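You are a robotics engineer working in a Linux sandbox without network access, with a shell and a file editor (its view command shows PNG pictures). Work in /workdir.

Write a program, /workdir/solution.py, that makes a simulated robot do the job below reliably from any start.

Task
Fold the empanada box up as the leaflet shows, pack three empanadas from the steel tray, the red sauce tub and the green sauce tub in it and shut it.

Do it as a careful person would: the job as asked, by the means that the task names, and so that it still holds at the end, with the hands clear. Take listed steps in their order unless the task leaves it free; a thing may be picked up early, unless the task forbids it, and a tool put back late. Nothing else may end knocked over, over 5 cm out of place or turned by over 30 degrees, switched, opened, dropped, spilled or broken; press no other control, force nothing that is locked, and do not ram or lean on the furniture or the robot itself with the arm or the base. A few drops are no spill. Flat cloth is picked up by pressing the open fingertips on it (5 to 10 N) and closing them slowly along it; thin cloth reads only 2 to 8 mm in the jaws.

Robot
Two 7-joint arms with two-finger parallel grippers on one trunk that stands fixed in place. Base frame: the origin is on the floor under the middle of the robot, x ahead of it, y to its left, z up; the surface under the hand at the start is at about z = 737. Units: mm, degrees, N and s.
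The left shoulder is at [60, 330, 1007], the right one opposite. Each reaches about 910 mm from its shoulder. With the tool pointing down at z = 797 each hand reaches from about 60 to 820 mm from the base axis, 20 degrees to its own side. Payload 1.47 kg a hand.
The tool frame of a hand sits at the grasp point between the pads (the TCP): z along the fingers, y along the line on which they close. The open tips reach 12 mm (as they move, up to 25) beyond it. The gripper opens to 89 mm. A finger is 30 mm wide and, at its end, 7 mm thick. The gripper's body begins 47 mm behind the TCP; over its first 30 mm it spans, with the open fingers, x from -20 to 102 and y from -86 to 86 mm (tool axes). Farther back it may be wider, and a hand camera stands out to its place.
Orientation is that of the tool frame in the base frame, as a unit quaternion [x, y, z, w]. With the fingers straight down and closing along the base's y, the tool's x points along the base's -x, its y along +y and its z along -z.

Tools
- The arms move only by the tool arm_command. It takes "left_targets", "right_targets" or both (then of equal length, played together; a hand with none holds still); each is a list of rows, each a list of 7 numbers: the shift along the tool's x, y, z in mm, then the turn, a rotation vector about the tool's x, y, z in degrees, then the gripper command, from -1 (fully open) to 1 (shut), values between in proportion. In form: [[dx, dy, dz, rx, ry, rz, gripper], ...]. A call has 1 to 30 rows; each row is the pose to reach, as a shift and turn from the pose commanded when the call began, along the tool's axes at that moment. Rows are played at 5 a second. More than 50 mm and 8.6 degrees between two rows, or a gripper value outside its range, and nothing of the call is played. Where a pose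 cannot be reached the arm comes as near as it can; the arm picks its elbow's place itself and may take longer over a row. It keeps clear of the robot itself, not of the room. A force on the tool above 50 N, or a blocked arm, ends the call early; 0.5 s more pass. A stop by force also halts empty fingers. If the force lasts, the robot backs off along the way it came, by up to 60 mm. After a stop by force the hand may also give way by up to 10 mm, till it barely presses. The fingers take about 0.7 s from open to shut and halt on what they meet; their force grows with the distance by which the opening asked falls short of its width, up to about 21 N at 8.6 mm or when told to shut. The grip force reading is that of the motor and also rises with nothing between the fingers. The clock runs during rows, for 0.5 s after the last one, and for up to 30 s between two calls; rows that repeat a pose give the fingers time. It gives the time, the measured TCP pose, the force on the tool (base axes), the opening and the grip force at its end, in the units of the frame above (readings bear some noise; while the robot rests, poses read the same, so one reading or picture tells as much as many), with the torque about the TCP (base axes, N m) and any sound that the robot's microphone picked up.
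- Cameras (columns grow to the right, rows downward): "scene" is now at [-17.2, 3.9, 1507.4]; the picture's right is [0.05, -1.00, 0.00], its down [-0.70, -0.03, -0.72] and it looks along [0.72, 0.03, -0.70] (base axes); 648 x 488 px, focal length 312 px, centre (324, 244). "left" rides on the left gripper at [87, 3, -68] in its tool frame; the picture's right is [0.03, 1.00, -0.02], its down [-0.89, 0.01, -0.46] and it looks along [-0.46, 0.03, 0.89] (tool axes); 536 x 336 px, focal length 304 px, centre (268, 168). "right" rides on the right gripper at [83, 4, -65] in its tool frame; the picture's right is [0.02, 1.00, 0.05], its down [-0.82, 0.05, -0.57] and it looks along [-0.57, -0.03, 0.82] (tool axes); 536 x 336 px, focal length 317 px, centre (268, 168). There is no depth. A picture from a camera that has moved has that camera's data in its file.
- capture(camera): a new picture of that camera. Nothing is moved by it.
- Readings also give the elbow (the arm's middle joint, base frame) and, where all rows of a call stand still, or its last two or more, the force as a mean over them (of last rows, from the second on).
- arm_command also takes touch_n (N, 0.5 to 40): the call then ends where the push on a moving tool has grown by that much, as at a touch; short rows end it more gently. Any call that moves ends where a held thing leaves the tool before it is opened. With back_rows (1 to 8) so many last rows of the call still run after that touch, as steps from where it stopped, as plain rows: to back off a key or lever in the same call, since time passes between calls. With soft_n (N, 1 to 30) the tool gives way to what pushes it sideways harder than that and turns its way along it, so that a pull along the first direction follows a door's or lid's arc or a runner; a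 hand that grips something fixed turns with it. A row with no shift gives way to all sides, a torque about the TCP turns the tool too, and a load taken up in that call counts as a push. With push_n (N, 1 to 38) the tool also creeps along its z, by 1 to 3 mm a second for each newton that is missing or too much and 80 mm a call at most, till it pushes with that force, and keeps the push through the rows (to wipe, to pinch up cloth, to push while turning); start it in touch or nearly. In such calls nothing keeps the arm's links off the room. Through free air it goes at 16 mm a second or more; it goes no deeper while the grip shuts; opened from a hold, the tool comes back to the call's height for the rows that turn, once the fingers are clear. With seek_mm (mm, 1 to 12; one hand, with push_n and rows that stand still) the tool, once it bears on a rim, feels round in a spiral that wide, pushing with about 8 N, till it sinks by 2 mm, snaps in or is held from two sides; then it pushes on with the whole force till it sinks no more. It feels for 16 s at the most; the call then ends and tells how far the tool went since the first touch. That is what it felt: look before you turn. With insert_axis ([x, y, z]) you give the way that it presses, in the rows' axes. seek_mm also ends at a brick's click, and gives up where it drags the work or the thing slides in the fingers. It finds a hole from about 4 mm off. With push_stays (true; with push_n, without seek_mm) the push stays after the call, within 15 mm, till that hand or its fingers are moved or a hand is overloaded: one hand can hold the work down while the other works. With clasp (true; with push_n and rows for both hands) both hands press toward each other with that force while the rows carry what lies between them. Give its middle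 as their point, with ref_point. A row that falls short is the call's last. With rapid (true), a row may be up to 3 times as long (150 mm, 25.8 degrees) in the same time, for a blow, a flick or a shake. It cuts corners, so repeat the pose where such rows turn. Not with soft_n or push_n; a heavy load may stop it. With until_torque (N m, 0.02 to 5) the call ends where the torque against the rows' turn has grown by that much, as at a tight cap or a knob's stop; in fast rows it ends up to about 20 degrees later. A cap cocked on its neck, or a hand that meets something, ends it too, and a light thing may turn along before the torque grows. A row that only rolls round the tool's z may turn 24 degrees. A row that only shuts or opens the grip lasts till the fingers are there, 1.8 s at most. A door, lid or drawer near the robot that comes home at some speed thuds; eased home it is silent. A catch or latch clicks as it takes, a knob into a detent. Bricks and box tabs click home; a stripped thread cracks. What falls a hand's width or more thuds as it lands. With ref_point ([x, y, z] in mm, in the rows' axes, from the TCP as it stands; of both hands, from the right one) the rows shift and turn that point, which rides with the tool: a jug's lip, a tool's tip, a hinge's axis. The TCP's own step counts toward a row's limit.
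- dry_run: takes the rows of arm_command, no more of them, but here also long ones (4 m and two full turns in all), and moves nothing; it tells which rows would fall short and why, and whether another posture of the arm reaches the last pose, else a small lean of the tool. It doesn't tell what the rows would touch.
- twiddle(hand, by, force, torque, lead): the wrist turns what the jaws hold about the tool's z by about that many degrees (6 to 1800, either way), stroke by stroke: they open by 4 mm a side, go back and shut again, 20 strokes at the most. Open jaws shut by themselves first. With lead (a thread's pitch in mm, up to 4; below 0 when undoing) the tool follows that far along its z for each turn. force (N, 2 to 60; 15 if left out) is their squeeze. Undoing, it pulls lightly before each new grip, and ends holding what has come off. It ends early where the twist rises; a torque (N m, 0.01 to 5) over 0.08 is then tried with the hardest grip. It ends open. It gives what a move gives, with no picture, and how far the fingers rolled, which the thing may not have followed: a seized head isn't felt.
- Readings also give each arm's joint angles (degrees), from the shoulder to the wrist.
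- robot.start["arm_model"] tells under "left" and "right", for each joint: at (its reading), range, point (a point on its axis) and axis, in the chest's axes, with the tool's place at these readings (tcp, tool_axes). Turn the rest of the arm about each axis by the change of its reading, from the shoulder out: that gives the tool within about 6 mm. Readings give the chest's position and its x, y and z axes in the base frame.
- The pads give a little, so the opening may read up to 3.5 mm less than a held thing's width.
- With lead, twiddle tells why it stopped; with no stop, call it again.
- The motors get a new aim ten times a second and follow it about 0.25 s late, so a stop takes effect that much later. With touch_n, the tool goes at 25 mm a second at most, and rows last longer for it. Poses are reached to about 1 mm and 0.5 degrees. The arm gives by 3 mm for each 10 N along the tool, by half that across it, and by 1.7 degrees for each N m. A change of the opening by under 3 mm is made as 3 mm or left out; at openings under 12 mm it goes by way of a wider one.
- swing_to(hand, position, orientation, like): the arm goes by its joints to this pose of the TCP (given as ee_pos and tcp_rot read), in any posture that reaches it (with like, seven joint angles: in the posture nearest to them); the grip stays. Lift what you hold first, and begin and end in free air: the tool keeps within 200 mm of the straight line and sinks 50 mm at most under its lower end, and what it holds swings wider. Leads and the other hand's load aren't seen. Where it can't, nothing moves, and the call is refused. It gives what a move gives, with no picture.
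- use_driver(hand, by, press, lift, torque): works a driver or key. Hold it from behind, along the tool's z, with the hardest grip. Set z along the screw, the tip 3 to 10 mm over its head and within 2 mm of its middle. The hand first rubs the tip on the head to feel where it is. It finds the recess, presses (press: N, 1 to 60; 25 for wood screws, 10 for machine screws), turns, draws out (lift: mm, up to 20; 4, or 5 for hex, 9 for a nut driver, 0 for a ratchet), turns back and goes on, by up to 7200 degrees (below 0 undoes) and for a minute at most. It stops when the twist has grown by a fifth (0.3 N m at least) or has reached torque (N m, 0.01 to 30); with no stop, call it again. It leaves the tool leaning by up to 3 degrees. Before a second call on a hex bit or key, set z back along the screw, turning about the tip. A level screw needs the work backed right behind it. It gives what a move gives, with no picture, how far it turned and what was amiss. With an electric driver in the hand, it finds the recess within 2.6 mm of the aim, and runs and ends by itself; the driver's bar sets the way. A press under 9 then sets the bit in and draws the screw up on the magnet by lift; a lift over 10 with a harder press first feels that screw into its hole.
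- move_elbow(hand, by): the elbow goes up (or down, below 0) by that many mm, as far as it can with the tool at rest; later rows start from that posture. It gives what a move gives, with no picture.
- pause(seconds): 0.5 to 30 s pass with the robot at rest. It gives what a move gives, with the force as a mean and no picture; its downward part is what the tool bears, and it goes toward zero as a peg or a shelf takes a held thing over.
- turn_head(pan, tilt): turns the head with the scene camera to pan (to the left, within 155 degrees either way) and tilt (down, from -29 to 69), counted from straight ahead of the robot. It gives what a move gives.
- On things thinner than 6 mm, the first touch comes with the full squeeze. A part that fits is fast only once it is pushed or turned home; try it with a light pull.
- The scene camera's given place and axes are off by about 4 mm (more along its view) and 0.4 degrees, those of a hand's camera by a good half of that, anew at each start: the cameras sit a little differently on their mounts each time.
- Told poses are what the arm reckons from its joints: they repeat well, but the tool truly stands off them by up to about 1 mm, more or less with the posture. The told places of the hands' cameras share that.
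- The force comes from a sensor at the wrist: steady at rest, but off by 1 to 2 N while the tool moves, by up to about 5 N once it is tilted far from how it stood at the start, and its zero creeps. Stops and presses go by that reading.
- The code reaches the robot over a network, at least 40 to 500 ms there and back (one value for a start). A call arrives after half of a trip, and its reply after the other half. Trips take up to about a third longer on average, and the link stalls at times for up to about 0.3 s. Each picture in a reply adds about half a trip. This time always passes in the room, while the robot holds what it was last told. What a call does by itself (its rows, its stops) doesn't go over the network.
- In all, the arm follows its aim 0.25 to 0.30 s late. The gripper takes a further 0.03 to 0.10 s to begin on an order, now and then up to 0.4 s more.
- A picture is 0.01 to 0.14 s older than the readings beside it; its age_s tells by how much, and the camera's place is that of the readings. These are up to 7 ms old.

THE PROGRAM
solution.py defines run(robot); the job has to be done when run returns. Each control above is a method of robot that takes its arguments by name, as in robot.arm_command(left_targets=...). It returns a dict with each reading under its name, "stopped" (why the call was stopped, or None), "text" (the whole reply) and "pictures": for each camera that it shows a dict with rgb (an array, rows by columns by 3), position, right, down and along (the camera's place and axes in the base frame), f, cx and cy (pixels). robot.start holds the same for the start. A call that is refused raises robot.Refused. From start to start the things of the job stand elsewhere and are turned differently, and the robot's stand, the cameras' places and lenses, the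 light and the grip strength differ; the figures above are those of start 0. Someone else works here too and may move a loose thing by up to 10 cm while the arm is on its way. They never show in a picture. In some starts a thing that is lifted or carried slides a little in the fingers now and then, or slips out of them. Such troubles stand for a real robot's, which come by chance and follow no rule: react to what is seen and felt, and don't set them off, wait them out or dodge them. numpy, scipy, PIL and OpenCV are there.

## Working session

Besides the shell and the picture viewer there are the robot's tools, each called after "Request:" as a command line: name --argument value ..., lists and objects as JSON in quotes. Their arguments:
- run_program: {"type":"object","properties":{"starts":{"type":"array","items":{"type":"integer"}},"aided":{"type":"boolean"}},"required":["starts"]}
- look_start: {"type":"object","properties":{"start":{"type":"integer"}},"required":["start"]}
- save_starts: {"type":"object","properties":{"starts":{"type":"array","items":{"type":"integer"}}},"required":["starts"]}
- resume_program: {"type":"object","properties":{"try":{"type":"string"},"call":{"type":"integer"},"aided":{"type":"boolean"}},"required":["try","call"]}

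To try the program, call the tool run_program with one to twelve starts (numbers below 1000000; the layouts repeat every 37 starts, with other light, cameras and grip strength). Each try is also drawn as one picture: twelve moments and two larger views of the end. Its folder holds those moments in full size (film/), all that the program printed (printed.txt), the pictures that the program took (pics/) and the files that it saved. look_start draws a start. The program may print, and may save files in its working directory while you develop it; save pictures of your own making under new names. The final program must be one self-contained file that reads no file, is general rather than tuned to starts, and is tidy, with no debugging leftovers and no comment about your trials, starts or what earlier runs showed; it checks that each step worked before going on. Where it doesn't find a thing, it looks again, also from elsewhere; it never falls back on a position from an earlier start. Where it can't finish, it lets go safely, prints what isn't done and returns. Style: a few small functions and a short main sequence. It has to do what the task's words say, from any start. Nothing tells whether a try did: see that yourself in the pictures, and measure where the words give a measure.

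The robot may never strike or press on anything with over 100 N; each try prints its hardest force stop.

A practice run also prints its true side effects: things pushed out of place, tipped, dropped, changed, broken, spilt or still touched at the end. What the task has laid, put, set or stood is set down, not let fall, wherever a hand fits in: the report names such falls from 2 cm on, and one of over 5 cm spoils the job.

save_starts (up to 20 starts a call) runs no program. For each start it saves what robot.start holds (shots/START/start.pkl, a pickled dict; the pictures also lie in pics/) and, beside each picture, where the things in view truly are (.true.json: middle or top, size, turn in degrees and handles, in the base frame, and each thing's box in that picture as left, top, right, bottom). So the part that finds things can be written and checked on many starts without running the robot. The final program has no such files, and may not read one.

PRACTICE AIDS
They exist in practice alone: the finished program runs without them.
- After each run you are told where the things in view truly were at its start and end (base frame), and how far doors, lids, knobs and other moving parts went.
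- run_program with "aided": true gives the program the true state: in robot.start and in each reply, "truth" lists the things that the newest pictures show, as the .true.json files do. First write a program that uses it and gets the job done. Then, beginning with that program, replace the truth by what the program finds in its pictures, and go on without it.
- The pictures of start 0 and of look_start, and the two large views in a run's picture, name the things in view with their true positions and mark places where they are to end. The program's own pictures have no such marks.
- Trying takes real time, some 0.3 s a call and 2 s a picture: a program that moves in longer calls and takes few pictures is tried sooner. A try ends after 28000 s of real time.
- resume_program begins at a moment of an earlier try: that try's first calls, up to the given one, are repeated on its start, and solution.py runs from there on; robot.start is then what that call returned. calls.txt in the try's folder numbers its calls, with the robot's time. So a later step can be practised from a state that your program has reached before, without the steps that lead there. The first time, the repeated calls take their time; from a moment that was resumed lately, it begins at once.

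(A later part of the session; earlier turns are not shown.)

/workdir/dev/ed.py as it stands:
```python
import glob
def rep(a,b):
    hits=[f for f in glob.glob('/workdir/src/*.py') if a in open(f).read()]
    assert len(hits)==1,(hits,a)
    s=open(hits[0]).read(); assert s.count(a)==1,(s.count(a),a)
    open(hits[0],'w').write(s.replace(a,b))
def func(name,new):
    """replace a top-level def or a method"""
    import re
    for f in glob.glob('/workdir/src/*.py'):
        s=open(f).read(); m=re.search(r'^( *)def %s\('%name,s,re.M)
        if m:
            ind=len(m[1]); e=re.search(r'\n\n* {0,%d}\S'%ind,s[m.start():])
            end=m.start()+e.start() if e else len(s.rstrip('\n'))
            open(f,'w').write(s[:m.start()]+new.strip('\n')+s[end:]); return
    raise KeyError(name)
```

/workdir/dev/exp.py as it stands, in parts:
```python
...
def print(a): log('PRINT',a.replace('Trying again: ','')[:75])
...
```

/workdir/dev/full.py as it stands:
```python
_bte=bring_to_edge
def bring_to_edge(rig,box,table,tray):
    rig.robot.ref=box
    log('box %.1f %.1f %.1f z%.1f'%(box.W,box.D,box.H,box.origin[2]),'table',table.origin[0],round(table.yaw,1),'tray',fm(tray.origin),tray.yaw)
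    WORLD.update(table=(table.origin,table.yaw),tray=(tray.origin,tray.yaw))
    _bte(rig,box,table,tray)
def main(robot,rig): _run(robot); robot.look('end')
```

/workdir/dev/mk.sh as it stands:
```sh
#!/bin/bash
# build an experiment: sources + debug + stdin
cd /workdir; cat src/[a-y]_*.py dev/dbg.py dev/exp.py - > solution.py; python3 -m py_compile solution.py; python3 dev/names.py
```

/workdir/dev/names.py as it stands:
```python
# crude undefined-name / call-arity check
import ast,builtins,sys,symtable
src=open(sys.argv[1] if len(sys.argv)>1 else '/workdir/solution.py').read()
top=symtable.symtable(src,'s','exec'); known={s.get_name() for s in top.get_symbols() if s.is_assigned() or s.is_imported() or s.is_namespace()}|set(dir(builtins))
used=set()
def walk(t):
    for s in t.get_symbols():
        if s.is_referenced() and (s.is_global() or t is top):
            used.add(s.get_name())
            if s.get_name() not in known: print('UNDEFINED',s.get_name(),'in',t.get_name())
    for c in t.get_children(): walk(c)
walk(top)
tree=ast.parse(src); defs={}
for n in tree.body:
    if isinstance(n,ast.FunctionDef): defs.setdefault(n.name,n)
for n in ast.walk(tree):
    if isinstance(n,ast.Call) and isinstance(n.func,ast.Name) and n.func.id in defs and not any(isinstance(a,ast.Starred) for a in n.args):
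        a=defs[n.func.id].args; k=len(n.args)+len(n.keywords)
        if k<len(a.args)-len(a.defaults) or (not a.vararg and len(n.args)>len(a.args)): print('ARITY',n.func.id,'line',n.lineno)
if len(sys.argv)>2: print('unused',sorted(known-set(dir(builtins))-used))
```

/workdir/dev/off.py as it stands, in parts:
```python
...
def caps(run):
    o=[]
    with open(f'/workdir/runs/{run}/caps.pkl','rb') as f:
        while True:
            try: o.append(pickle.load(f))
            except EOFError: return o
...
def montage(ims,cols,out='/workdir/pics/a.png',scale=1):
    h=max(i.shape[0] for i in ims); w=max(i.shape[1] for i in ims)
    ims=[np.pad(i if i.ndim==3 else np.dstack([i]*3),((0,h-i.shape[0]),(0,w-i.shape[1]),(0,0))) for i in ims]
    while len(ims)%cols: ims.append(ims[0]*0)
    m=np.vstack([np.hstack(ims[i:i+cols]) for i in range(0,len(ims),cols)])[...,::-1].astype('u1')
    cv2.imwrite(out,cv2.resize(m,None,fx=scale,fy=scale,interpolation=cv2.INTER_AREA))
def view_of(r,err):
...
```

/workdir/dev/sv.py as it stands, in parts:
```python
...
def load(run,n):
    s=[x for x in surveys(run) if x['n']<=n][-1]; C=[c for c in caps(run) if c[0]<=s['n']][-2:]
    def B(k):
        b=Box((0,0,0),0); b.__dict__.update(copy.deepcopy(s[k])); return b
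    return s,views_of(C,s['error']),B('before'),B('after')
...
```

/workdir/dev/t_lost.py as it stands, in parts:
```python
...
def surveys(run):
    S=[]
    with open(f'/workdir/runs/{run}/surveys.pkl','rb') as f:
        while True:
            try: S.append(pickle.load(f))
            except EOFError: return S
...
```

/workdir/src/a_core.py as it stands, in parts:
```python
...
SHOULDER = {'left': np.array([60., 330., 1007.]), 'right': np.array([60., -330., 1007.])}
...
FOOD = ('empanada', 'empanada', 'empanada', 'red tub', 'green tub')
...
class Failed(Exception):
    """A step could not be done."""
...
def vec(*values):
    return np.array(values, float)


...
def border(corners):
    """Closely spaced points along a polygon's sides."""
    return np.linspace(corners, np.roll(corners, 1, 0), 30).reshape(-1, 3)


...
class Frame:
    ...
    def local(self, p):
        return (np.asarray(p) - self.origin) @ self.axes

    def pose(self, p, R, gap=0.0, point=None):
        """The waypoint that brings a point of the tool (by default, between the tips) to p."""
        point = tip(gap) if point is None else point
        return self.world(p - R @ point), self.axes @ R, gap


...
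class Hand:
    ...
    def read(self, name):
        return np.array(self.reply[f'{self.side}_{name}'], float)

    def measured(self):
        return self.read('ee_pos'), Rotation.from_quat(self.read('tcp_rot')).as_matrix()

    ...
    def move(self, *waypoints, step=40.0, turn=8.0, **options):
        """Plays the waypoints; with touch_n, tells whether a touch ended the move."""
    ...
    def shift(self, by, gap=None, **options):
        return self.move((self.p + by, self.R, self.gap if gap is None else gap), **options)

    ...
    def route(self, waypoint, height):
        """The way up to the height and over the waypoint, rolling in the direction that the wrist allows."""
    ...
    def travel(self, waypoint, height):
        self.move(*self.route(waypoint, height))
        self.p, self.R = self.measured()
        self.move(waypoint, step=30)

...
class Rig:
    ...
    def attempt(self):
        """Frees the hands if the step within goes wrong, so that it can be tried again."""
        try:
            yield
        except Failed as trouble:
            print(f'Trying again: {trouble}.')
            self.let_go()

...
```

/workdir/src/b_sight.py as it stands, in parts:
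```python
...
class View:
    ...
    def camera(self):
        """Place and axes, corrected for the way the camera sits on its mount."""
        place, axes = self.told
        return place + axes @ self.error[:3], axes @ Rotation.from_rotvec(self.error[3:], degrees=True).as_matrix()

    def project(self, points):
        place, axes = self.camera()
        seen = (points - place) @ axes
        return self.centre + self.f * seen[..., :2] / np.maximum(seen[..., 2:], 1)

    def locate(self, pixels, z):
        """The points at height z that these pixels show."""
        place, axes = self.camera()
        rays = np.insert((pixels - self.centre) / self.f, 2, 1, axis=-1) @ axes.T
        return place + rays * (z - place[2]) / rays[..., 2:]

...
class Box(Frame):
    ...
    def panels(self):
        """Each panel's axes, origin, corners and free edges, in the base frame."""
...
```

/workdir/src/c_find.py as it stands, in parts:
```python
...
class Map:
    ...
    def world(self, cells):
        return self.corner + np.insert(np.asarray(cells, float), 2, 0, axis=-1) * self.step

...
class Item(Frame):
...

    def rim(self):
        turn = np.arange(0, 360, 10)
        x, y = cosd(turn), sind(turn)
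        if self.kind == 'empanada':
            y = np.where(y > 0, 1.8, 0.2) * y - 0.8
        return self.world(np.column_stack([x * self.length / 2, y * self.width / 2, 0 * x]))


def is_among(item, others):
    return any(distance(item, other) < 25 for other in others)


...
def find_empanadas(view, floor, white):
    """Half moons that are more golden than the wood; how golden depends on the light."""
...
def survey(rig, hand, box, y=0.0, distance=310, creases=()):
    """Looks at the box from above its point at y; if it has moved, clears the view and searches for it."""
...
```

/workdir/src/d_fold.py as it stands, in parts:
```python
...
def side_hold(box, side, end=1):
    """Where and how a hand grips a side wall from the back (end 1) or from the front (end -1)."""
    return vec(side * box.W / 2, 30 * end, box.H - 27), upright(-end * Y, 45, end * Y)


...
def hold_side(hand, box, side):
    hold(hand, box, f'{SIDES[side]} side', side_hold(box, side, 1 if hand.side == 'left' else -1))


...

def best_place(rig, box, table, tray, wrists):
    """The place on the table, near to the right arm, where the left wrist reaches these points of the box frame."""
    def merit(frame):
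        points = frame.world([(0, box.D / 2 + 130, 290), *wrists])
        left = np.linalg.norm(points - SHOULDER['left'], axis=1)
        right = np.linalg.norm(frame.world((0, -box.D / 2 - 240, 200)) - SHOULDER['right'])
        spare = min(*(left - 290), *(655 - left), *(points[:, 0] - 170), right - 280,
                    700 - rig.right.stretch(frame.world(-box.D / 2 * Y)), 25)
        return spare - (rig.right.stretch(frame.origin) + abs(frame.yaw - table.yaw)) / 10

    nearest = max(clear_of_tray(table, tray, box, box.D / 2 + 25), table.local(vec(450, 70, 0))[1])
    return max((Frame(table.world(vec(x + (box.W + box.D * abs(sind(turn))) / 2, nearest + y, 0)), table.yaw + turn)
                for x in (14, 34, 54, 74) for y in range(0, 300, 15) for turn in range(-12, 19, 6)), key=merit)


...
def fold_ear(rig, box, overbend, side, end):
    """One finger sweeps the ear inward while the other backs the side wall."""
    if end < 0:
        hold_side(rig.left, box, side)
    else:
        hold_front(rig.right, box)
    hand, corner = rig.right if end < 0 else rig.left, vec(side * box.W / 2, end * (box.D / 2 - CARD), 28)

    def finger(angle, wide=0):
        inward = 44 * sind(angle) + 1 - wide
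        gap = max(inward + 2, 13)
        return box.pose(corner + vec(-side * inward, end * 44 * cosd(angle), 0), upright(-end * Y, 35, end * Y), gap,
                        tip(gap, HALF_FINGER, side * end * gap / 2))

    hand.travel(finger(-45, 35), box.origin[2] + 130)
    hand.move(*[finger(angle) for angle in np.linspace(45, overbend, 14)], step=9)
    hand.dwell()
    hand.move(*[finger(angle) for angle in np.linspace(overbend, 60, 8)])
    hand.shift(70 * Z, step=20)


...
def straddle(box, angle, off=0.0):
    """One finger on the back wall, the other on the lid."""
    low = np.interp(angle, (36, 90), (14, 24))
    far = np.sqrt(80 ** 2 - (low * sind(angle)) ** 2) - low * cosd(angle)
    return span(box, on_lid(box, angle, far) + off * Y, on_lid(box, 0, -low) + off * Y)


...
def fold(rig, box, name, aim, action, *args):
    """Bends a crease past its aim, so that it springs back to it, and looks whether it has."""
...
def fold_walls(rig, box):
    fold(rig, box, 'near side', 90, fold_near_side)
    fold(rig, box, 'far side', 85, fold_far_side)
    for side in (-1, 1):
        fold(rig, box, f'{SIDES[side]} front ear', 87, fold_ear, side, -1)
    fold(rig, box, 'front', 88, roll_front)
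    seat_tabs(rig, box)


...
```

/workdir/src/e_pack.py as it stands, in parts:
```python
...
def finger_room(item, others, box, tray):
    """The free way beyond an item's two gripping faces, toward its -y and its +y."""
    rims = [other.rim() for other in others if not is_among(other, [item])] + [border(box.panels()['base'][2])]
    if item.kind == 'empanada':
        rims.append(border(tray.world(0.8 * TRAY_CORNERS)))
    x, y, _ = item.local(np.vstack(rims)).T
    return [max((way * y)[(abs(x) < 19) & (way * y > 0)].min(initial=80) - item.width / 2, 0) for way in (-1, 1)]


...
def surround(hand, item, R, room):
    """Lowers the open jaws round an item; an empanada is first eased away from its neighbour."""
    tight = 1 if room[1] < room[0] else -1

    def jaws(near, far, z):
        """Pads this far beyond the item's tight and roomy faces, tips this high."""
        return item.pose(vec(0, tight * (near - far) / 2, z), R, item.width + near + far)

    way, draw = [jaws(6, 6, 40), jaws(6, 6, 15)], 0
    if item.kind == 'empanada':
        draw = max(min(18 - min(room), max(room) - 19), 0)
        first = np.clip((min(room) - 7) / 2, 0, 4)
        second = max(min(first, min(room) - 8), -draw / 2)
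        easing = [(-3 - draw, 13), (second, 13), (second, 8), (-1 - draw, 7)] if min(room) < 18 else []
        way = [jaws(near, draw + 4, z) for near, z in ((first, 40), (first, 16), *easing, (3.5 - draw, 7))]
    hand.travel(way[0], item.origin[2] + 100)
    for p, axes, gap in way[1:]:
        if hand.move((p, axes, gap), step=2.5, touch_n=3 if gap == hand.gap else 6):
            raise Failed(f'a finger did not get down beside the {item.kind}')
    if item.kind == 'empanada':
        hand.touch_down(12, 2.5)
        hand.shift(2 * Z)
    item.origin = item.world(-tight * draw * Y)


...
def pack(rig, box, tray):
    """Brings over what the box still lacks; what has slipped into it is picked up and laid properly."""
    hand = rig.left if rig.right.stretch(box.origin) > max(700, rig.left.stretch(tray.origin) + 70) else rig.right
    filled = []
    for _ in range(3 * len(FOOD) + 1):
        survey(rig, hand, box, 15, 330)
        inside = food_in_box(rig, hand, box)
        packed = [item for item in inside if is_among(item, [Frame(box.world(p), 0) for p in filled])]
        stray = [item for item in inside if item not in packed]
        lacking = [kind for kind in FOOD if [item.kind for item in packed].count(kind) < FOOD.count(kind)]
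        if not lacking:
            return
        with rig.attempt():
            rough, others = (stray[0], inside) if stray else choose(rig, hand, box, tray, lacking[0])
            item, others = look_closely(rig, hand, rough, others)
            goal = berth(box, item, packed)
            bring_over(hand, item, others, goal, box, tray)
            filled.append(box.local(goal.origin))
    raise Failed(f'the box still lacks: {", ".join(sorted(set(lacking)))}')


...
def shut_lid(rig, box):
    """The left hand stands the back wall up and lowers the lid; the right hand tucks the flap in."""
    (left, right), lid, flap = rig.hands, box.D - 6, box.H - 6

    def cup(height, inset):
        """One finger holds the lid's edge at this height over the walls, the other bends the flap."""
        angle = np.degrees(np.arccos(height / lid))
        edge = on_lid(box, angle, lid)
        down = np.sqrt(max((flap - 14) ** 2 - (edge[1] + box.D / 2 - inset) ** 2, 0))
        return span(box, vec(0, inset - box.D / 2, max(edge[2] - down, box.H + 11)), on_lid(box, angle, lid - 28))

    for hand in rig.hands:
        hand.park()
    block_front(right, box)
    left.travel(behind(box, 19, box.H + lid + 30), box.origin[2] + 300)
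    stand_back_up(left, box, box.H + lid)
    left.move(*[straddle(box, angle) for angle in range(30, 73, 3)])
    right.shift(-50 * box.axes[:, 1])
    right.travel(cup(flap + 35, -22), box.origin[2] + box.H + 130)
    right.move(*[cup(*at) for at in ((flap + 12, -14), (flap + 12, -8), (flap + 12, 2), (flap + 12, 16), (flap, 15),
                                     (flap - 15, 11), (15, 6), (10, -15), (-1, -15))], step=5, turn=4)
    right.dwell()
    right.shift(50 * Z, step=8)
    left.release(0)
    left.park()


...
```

```bash
cd /workdir && cat dev/dbg.py dev/exp.py; cat dev/last.sh; ls runs | tail -30
```

```text
# ======== development only
np.set_printoptions(precision=1,suppress=True,linewidth=200)
def log(*a):
    with open('log.txt','a') as f: f.write(' '.join(map(str,a))+'\n')
def fm(v): return ','.join('%.1f'%x for x in np.ravel(v))
class Spy:
    def __init__(s,robot):
        s.r=robot; s.start=robot.start; s.Refused=robot.Refused; s.truth={}; s.seen={}; s.verbose=False; s.ref=Frame((0,0,0),0); s.t=0; s.items=[]
        s.take(robot.start)
    def take(s,r):
        s.t=r.get('t',s.t)
        its=[t for t in r.get('truth') or [] if t['name'] in('empanada','sauce tub')]
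        if its: s.items=its
        for t in r.get('truth') or []:
            s.truth[t['name'].replace('empanada box','').strip() or 'box']=t
    def news(s):
        o=[]
        for n,t in sorted(s.truth.items()):
            x=None
            if 'now' in t: x='%s=%d'%(''.join(w[0] for w in n.split()),round(t['now'])); s.seen.setdefault(n,x.split('=')[0]+'=0')
            if n=='box': x='box(%d,%d,%d)y%.0f t%s'%(*t['centre'],t['yaw'],t['tilt'])
            if x and s.seen.get(n)!=x: o.append(x); s.seen[n]=x
        return ' '.join(o)
    def note(s,*a): log('%.0f'%s.t,*a,s.news())
    def __getattr__(s,name):
        f=getattr(s.r,name)
        def g(**kw):
            r=f(**kw); s.take(r); s.n=s.__dict__.get('n',0)+1
            if name=='capture':
                import pickle
                with open('caps.pkl','ab') as fh: pickle.dump((s.n,s.__dict__.get('tag',''),{**s.__dict__.get('last',s.start),**r}),fh)
            if 'left_ee_pos' in r: s.last=r
            if r.get('heard'): s.__dict__.setdefault('pinches',[]).append('#%d:%dc'%(s.n,r['heard'].count('click')))
            extra={k:v for k,v in r.items() if not k.startswith(('left','right','chest','head','stop')) and k not in('t','text','truth','pictures','taken','heard')}
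            extra={k:v for k,v in extra.items() if not re.search(r'up to \d N',k)}
            st=r.get('stopped') or ''
            for w in ('thud','crack'):
                if w in r.get('text',''): i=r['text'].index(w); log('SOUND',r['text'][max(0,i-30):i+30].replace('\n','|'))
            if 'as much as was asked' in st: st='TOUCH'
            if name=='arm_command' and (s.verbose or extra or st not in('','TOUCH')):
                for h in('left','right'):
                    if h+'_targets' in kw:
                        F=np.array(r[h+'_wrist_force'])@s.ref.axes
                        s.note('#%d'%s.n,h[0],fm(s.ref.local(r[h+'_ee_pos'])),'F',fm(F),'g%.0f'%r[h+'_finger_gap'],st[11:75],*extra)
            elif extra and name not in('dry_run','capture'): s.note(name,extra)
            return r
        return g
    def look(s,tag=''):
        s.capture(camera='scene'); x=s.news()
        if x or tag: log('%.0f #%d look'%(s.t,s.n),tag,x)
    def true_frame(s):
        t=s.truth['box']; yaw=t['yaw']
        return vec(*t['centre'][:2],t['foot_top_z'][0]),yaw
NAMES={'left side':'near side','right side':'far side','left front ear':'near front ear','right front ear':'far front ear','left back ear':'near back ear','right back ear':'far back ear','front wall':'front','wall top':'top','inner wall':'inner','back wall':'back','lid':'lid','left lid wing':'near wing','right lid wing':'far wing','lid flap':'flap'}
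def short(n): return ''.join(w[0] for w in n.split()) if ' ' in n else n
import pickle,copy,traceback,builtins
def print(a): log('PRINT',a.replace('Trying again: ','')[:75])
CHEAT=False; WORLD={}
_refit=refit; QS=[]
def refit(*a): QS.append(_refit(*a)); return QS[-1]
_survey=survey
def survey(rig,hand,box,*a,**k):
    r=rig.robot; before=copy.deepcopy(box.__dict__); r.truth={}; n0=r.__dict__.get('n',0)
    QS.clear()
    try: _survey(rig,hand,box,*a,**k); q=QS[-1]
    finally:
        if len(QS)>1: log('#%d LOST'%n0,fm(np.array(QS)*10))
        with open('surveys.pkl','ab') as f: pickle.dump(dict(n0=n0,n=r.n,before=before,after=copy.deepcopy(box.__dict__),args=a,world=WORLD,error=rig.error,white=rig.white,truth=r.truth,holds=[(h.holds,h.gap,h.lens,h.squint) for h in rig.hands]),f)
    o='%.0f #%d survey q%.2f'%(r.t,r.n,q or 0); T={NAMES[n]:t['now'] for n,t in r.truth.items() if n in NAMES}
    if 'box' in r.truth:
        p,yaw=r.true_frame(); d=box.local(p); o+=' at(%d,%d,%.0f) err(%.1f,%.1f,%.1f)'%(*p[:2],yaw,*d[:2],yaw-box.yaw)+(' TILT%s'%r.truth['box']['tilt'] if r.truth['box']['tilt'] else '')
        if CHEAT and np.linalg.norm(d[:2])>4: box.origin[:2]=p[:2]; box.yaw=yaw; o+=' CHEAT'
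    for n,v in box.angle.items():
        t=T.get(n)
        if n in('top','inner'): continue
        if (n in('back','lid') and t is not None and abs(t-r.seen.get(n+'.',0))>3) or (len(a)>2 and n in list(a[2])[:1] and (n in('lid','back') or abs(v-before['angle'][n])>5)) or (t is not None and abs(t-v)>7.5):
            o+=' %s=%.0f/%s'%(short(n),v,'?' if t is None else round(t))
            if t is not None: r.seen[n+'.']=t
            if CHEAT and t is not None and abs(t-v)>8: box.angle[n]=t; o+='CHEAT'
    if '=' in o or q<.7 or 'box' in r.truth and (np.linalg.norm(d[:2])>2.5 or np.linalg.norm(p-r.seen.get('at',0))>6): log(o)
    if 'box' in r.truth: r.seen['at']=p
    return q
_surround=surround
def surround(right,item,R,room):
    r=right.robot; t=min(r.items,key=lambda i:np.linalg.norm(i['centre']-item.origin)) if r.items else None
    n=r.n
    try: _surround(right,item,R,room)
    except Failed:
        log('#%d take'%n,item.kind,'room',fm(room),'tip',fm(item.local(right.p+right.R@tip(right.opening()))),(right.reply['stopped'] or '')[11:18],fm(right.read('wrist_force'))); raise
_squeeze=squeeze
def squeeze(right,item): _squeeze(right,item); right.robot.__dict__.setdefault('pinches',[]).append('%.0fN'%right.read('grip_force'))
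_sd=set_down
def set_down(h,box,w):
    x=_sd(h,box,w); h.robot.pinches.append('(%.0f)'%((h.p+60*h.R[:,2]*x)[2]-w[0][2])); return x
_pinch=Hand.pinch
def pinch(s,*a):
    try: _pinch(s,*a)
    finally: s.robot.__dict__.setdefault('pinches',[]).append(round(s.opening(),1))
Hand.pinch=pinch
_arrive=Hand.arrive
def arrive(s,reply,w,pushed):
    why=_arrive(s,reply,w,pushed)
    if why=='it fell short':
        p,R=s.measured(); r=s.robot
        log('#%d SHORT'%r.n,s.side,'>'.join(f.name for f in traceback.extract_stack()[-6:-2]),'aim',w[0].round(),'off',(p-w[0]).round(),np.linalg.norm(rotvec(R.T@w[1])).round(),'J',s.read('joint angles').round(),'wrist %d'%np.linalg.norm(w[0]-247*w[1][:,2]-SHOULDER[s.side]))
    return why
Hand.arrive=arrive
_run=run
def run(robot):
    robot=Spy(robot); rig=None; Hand.robot=robot
    if not all(k in (robot.start.get('pictures') or {}) for k in SHOULDER):
        robot.start=dict(robot.pause(seconds=.5)); robot.start['pictures']={k:robot.capture(camera=k)['pictures'][k] for k in SHOULDER}
    try: rig=Rig(robot); main(robot,rig)
    except Exception as e:
        log('#%d FAIL'%robot.n,' > '.join('%s:%d'%(f.name,f.lineno) for f in traceback.extract_tb(e.__traceback__)[1:]),repr(e)[:260])
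        for h in rig.hands: log(h.side,h.p.round(),'J',h.read('joint angles').round(),'F',h.read('wrist_force')); robot.capture(camera=h.side)
        robot.look('end')
    log('pinches',*robot.__dict__.get('pinches',[]))
def trace(robot,k=4):
    """moves in short calls and looks after each"""
    robot.verbose=True; _m=Hand.move
    def move(s,*w,step=40.,turn=8.,**o):
        if o or not robot.verbose: return _m(s,*w,step=step,turn=turn,**o)
        todo=list(s.steps(w,step,turn))
        for i in range(0,len(todo),k): _m(s,*todo[i:i+k],step=50,turn=8.5); robot.look()
    Hand.move=move
#!/bin/bash
for d in $(ls -d /workdir/runs/*/ | sort -V | tail -${1:-1}); do echo $d; cat $d/log.txt; done
075_start37
075_start39
075_start40
075_start42
075_start43
075_start47
076_start12
076_start13
076_start14
076_start15
076_start16
076_start17
076_start18
076_start19
076_start20
076_start21
076_start22
076_start23
077_start14
078_start14
079_start19
080_start18
081_start18
082_start12
082_start18
083_start18
084_start18
084_start55
085_start18
085_start55
```

```bash
cd /workdir && grep -h "take\|PRINT" runs/076_start{15,20,21,23,12,16,22}/log.txt runs/075*/log.txt | grep -v "PRINT a finger" | cut -c1-150; python3 - <<'E'
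import pickle,glob,numpy as np
exec(open('dev/off.py').read())
for d in sorted(glob.glob('runs/07[56]_*')):
    S=[]
    try:
        with open(d+'/surveys.pkl','rb') as f:
            while True:
                try: S.append(pickle.load(f))
                except EOFError: break
    except FileNotFoundError: continue
    o=[]
    for n,tn in (('near front ear','left front ear'),('far front ear','right front ear'),('near back ear','left back ear'),('far back ear','right back ear')):
        c=[s for s in S if s['after']['angle'][n]<30 and tn in s['truth'] and s['after']['angle']['far side']>60]
        if c: o.append('%d/%d'%(c[-1]['after']['angle'][n],c[-1]['truth'][tn]['now']))
    print(d[5:],*o)
E
```

```text
#305 take empanada room 22.7,14.1 tip 0.1,-3.0,17.6 row 10  -0.2,0.7,-0.7
#359 take empanada room 7.5,53.0 tip -0.1,6.1,30.3 row 7 ( -0.5,0.5,-0.9
#383 take empanada room 9.0,52.9 tip 0.3,5.8,23.2 row 10  -0.4,0.3,-0.2
#407 take empanada room 14.5,52.9 tip 0.1,2.2,23.8 row 9 ( -0.3,0.2,-0.1
#431 take empanada room 16.9,52.9 tip -0.6,0.4,23.1 row 9 ( -0.2,0.5,-0.6
#455 take empanada room 17.8,52.9 tip 0.1,-0.7,23.4 row 10  0.0,0.4,-0.8
#507 take empanada room 52.5,0.0 tip 0.6,-14.6,6.5 row 2 ( 0.2,0.7,-1.0
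#535 take empanada room 52.8,0.0 tip -1.0,-17.8,11.5 row 5 ( 0.1,0.7,-0.8
PRINT the right hand could not go on: stopped in row 2 (right hand): the force on
PRINT the right hand could not go on: stopped in row 2 (right hand): the force on
PRINT the right hand could not go on: stopped in row 2 (right hand): the force on
PRINT The box is not shut: the lid did not stay down.
#351 take empanada room 52.0,0.0 tip -1.3,-15.3,7.2 row 2 ( -0.2,0.4,4.5
#322 take empanada room 15.0,51.9 tip -0.2,1.8,20.8 row 10  -0.3,-0.5,0.7
#291 take empanada room 34.9,33.7 tip -0.7,-0.4,24.3 row 8 ( -0.1,-0.6,0.0
PRINT the right hand could not go on: it fell short.
PRINT the left hand could not go on: it fell short.
PRINT the left hand could not go on: stopped in row 7 (left hand): the force on t
PRINT the left hand could not go on: it fell short.
PRINT The box is not folded, packed or shut: the near wing did not stay folded.
PRINT the red tub was not between the fingers.
075_start37 -17/-19 0/1 -19/-18 0/0
075_start39 -15/-17 0/0 -16/-16 0/0
075_start40 -15/-16 0/0 -16/-16 0/-1
075_start42 -12/-12 0/1 -16/-12 0/0
075_start43 -12/-12 0/0 -18/-12 0/0
075_start47 -17/-17 0/0 -17/-17 0/-1
076_start12 -15/-17 0/0 -16/-17 0/1
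076_start13 -12/-12 0/0 -10/-12
076_start14 -12/-12 -10/-12 0/-1
076_start15 -12/-12 -10/-12 0/0
076_start16 -18/-12 0/0 -16/-12 0/0
076_start18 -21/-22 0/0 -19/-21 0/2
076_start19
076_start20 -18/-18 0/0 -18/-18 0/0
076_start21 -12/-12 0/0 -13/-12 0/-1
076_start22 -13/-12 0/0 -13/-12 0/0
076_start23 -12/-14 0/0 -13/-14 0/-1
```

```bash
cd /workdir && grep -l "#291 take" runs/07[56]*/log.txt; cat dev/show.py; cat dev/off.py; sed -n 450,466p runs/076_start15/calls.txt | cut -c1-200
```

```text
runs/076_start23/log.txt
# show.py RUN n1 n2 ... : pictures of the captures at or before these calls
exec(open('/workdir/dev/off.py').read())
C=caps(sys.argv[1]); ims=[]
for a in sys.argv[2:]:
    n,_,r=[c for c in C if c[0]<=int(a)][-1]; k,p=list(r['pictures'].items())[0]; im=p['rgb'].copy()
    if k=='scene': im=cv2.resize(im[90:350,130:545],(536,336))
    cv2.putText(im,'%d %s'%(n,k),(4,16),0,.55,(255,0,255),2); ims.append(im)
montage(ims,min(3,len(ims)) if len(ims)!=4 else 2)
# offline helpers
import glob,pickle,sys,time
for f in sorted(glob.glob('/workdir/src/[a-y]_*.py')): exec(compile(open(f).read(),f,'exec'))
np.set_printoptions(precision=1,suppress=True,linewidth=220)
def caps(run):
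    o=[]
    with open(f'/workdir/runs/{run}/caps.pkl','rb') as f:
        while True:
            try: o.append(pickle.load(f))
            except EOFError: return o
def tru(r): return {t['name'].replace('empanada box','').strip() or 'box':t for t in r.get('truth') or []}
def montage(ims,cols,out='/workdir/pics/a.png',scale=1):
    h=max(i.shape[0] for i in ims); w=max(i.shape[1] for i in ims)
    ims=[np.pad(i if i.ndim==3 else np.dstack([i]*3),((0,h-i.shape[0]),(0,w-i.shape[1]),(0,0))) for i in ims]
    while len(ims)%cols: ims.append(ims[0]*0)
    m=np.vstack([np.hstack(ims[i:i+cols]) for i in range(0,len(ims),cols)])[...,::-1].astype('u1')
    cv2.imwrite(out,cv2.resize(m,None,fx=scale,fy=scale,interpolation=cv2.INTER_AREA))
def view_of(r,err):
    k=list(r['pictures'])[0]; p=r['pictures'][k]
    if 'left_ee_pos' not in r:
        r=dict(r)
        for h in SHOULDER:
            q,R=SHOULDER[h]*vec(1,1.8,1)+vec(260,0,110),upright(X)
            if h==k: side=unit(np.cross(Z,p['right'])*-1); side=unit(np.cross(Z,p['right'])); R=upright(side,20,-side); q=p['position']-R@vec(85,2,-67)
            r.update({h+'_ee_pos':q,h+'_tcp_rot':Rotation.from_matrix(R).as_quat(),h+'_finger_gap':89,h+'_elbow':SHOULDER[h]*vec(-1,1.31,1.25)})
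    return View(p,k,err[k],dict(left=r,right=r))
def views_of(C,err): return [view_of(r,err) for n,t,r in C]
def errs(): return {k:np.zeros(6) for k in('scene','left','right')}
def draw(box,v,z=2,crop=True):
    im=cv2.resize(v.rgb,None,fx=z,fy=z,interpolation=cv2.INTER_CUBIC).clip(0,255).astype('u1'); e=Edges(box,v); P=box.panels()
    at=v.project(e.points(P)); f,a,w=e.search(P,2); m=abs(((at-f)*a).sum(1))
    for p,s,ww,mm in zip(at,e.seen,w,m):
        if s: cv2.circle(im,tuple(int(x) for x in (p*z-.5)*16),int(16*1.3),(0,160,0) if ww>.4 and mm<1.5 else (255,0,0),-1,cv2.LINE_AA,4)
    if crop and v.name=='scene':
        c=(at.mean(0)*z).astype(int); x0=max(0,c[0]-int(134*z)); y0=max(0,c[1]-int(84*z)); im=im[y0:y0+int(168*z),x0:x0+int(268*z)]
    return im
450 985.1 s arm_command
451 986.4 s arm_command
452 986.7 s capture
453 989.0 s arm_command
454 990.8 s arm_command
455 991.1 s capture
456 995.4 s arm_command
457 996.6 s arm_command
458 999.4 s arm_command
459 1000.7 s arm_command
460 1002.7 s arm_command
461 1003.8 s arm_command
462 1004.8 s arm_command
463 1006.1 s arm_command
464 1007.2 s swing_to
465 1011.2 s arm_command
466 1012.6 s swing_to
```

```bash
cd /workdir && cat > dev/emp.py <<'E'
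exec(open('/workdir/dev/off.py').read())
ims=[]
for run,ns in eval(sys.argv[1]):
    C=caps(run); S=[]
    with open(f'runs/{run}/surveys.pkl','rb') as f:
        while True:
            try: S.append(pickle.load(f))
            except EOFError: break
    s=S[-1]
    for n in ns:
        _,_,r=[c for c in C if c[0]<=n][-1]; v=view_of(r,s['error']); z=s['after']['origin'][2]+4
        spot=v.locate(v.centre+vec(0,-30),z); spot=v.camera()[0]*vec(1,1,0)+z*Z
        its=find_empanadas(v,spot,s['white'][v.name]); it=min(its,key=lambda i:np.linalg.norm(i.origin-spot))
        t=min([t for t in r['truth'] if t['name']=='empanada'],key=lambda t:np.linalg.norm(t['centre']-it.origin))
        print(run,n,'found %.1f x %.1f yaw %.0f'%(it.length,it.width,it.yaw),'true',it.local(t['centre']),t.get('size'),t['yaw'],t.get('tilt'),t.get('foot_top_z'),round(z,1))
        im=cv2.resize(v.rgb,None,fx=2,fy=2,interpolation=cv2.INTER_CUBIC).clip(0,255).astype('u1')
        for p in v.project(it.rim()+8*Z): cv2.circle(im,tuple(int(x) for x in p*2),1,(0,0,255),-1)
        c=(v.project(it.origin)*2).astype(int); ims.append(im[max(0,c[1]-190):c[1]+190,c[0]-200:c[0]+200])
montage(ims,4)
E
python3 dev/emp.py "[('076_start15',(305,359,383,407,455,479)),('076_start23',(291,)),('076_start21',(322,))]"
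```

```text
076_start15 305 found 106.4 x 54.1 yaw 92 true [ 0.2 -0.1 14.6] [103.0, 54.0, 29.0] 92.0 0 [736.0, 765.0] 736.4
076_start15 359 found 107.4 x 54.2 yaw 93 true [-0.   0.2 14.6] [103.0, 54.0, 29.0] 92.0 0 [736.0, 765.0] 736.4
076_start15 383 found 106.4 x 54.2 yaw 93 true [-0.3  0.4 14.6] [103.0, 54.0, 29.0] 92.0 0 [736.0, 765.0] 736.4
076_start15 407 found 106.4 x 54.2 yaw 93 true [-0.5  0.4 14.6] [103.0, 54.0, 29.0] 92.0 0 [736.0, 765.0] 736.4
076_start15 455 found 106.4 x 54.1 yaw 93 true [ 0.4  0.7 14.6] [103.0, 54.0, 29.0] 92.0 0 [736.0, 765.0] 736.4
076_start15 479 found 106.4 x 53.8 yaw 93 true [ 0.1  0.7 14.6] [103.0, 54.0, 29.0] 92.0 0 [736.0, 765.0] 736.4
076_start23 291 found 100.8 x 51.2 yaw 247 true [-0.4 -0.6 15. ] [97.0, 51.0, 28.0] -113.0 0 [742.0, 770.0] 741.0
076_start21 322 found 109.1 x 55.8 yaw 137 true [ 0.6  0.3 14.8] [104.0, 55.0, 29.0] 137.0 0 [750.0, 779.0] 749.2
```

View /workdir/pics/a.png

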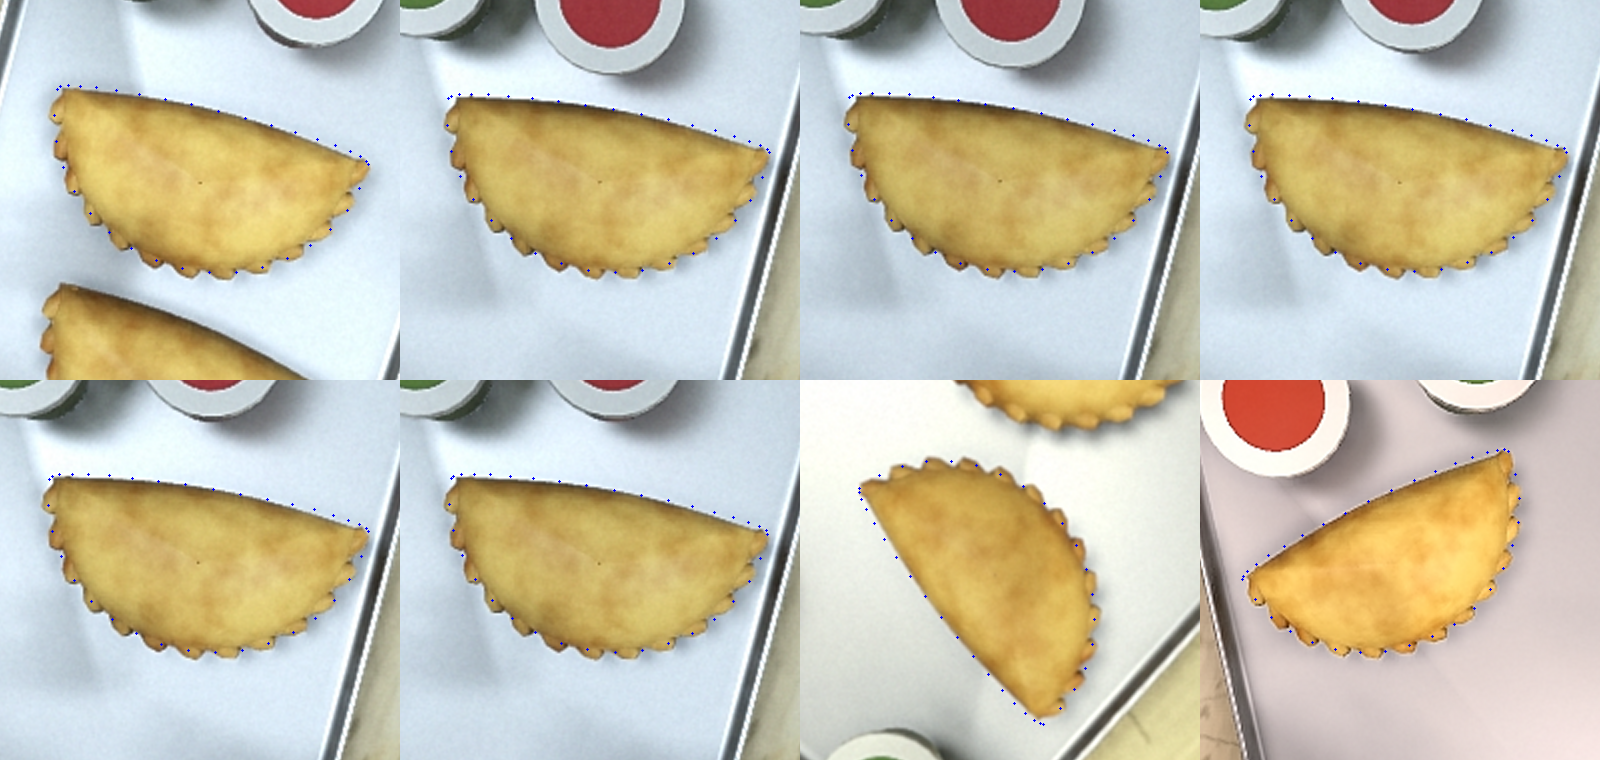

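```bash
cd /workdir && cp -r src src_bak9 && python3 - <<'E'
exec(open('dev/ed.py').read())
rep("""    def rim(self):
        turn = np.arange(0, 360, 10)""","""    def rim(self, scale=1.0):
        turn = np.arange(0, 360, 10)""")
rep("np.column_stack([x * self.length / 2, y * self.width / 2, 0 * x]))","np.column_stack([x * self.length, y * self.width, 0 * x]) * scale / 2)")
rep('''    """The free way beyond an item's two gripping faces, toward its -y and its +y."""
    rims = [other.rim() for other in others if not is_among(other, [item])] + [border(box.panels()['base'][2])]
''','''    """The free way beyond an item's faces, toward its -y and +y; a tall tub meets the finger where it is thicker."""
    rims = [other.rim(1 if other.kind == 'empanada' else 1.27) for other in others if not is_among(other, [item])]
    rims.append(border(box.panels()['base'][2]))
''')
rep("first = np.clip((min(room) - 7) / 2, 0, 4)","first = np.clip((min(room) - 7) / 2, -1.5, 4)")
rep("((first, 40), (first, 16), *easing, (3.5 - draw, 7))","((first, 40), (first, 21), *easing, (4 - draw, 7))")
rep("hand.shift(2 * Z)","hand.shift(5.5 * Z)")
rep("range(3 * len(FOOD) + 1)","range(5 * len(FOOD))")
# reach
rep("""    hand.travel(finger(-45, 35), box.origin[2] + 130)""","""    hand.travel(finger(-45, 35 if side < 0 else 3), box.origin[2] + 130)""")
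rep('''def best_place(''','''def draw_near(rig, box):
    """Draws the blank toward the robot by its near side, if the right wrist would not reach its far side."""
    lack = np.linalg.norm(box.world(vec(box.W / 2 + 40, -box.D / 2 - 190, 220)) - SHOULDER['right']) - 685
    if lack > 0:
        with rig.attempt():
            hold_side(rig.left, box, -1)
            box.origin = box.world(-min(lack + 10, 40) * X)
            rig.left.move(box.pose(*side_hold(box, -1)), step=4)
        survey(rig, rig.right, box, -70)


def best_place(''')
rep("""    fold(rig, box, 'far side', 85""","""    draw_near(rig, box)
    fold(rig, box, 'far side', 85""")
# guards
rep("""    left.move(*[straddle(box, angle) for angle in range(30, 73, 3)])
""","""    if left.move(*[straddle(box, angle) for angle in range(30, 73, 3)], touch_n=12):
        raise Failed('a wing met a side wall')
""")
E
cat runs/076_start14/log.txt | tail -14 | cut -c1-200; grep -n "shut_lid" -A3 dev/*.py | head
```

```text
#479 SHORT left attempt>let_go>release>shift aim [439. 143. 809.] off [ 7. 14. -0.] 2.0 J [-70.  44.  76. 142. -18.  29.  11.] wrist 401
#483 LOST 5.0,8.5
1094 #500 survey q0.85 at(428,39,-8) err(-0.6,-1.4,-0.2) lid=46/35 flap=56/73
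1140 #516 r 0.2,-71.1,174.0 F -2.4,-2.2,2.0 g77 row 2 (right hand): the force on the tool passed its limit at 60 bw=88 box(431,29,744)y-8 t0 lbe=90 llw=78 ls=89 l=40 lf=75 rlw=86
PRINT the right hand could not go on: stopped in row 2 (right hand): the force on
#524 LOST 4.9,8.8
1185 #541 survey q0.88 at(429,0,-6) err(-0.6,-0.8,0.6) lid=41/34 flap=65/74
1232 #557 r 3.3,-71.4,171.4 F 0.1,-4.5,7.8 g77 row 2 (right hand): the force on the tool passed its limit at 62 bw=81 box(429,-18,744)y-7 t0 lbe=89 l=45 lf=77
PRINT the right hand could not go on: stopped in row 2 (right hand): the force on
#562 SHORT left __exit__>attempt>let_go>park aim [ 388.  559. 1117.] off [ 0. 12. -8.] 1.0 J [-130.   40.  121.  105.  -33.   97.   29.] wrist 536
#565 LOST 5.1,5.2,5.5
PRINT The box is not shut: the box was not found again.
1320 #613 look end box(427,-42,744)y-6 t0 llw=79 l=34 lf=74
pinches 1.9 1.9 1.9 6.5 #156:2c 6.7 6.5 1.9 1.9 1.9 1.9 1.9 1.9 3N (1) 4N (1) 5N (0) 12N (4) 9N (-0)
```

```bash
cd /workdir && python3 - <<'E'
exec(open('dev/ed.py').read())
rep("""    right.travel(cup(flap + 35, -22), box.origin[2] + box.H + 130)
""","""    if right.travel(cup(flap + 35, -22), box.origin[2] + box.H + 130, touch_n=12):
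        raise Failed('the lid stands too high')
""")
func('travel','''
    def travel(self, waypoint, height, **options):
        self.move(*self.route(waypoint, height))
        self.p, self.R = self.measured()
        return self.move(waypoint, step=30, **options)
''')
E
dev/mk.sh < dev/full.py; awk 'length>120' src/*.py
```

```text
(no output)
```

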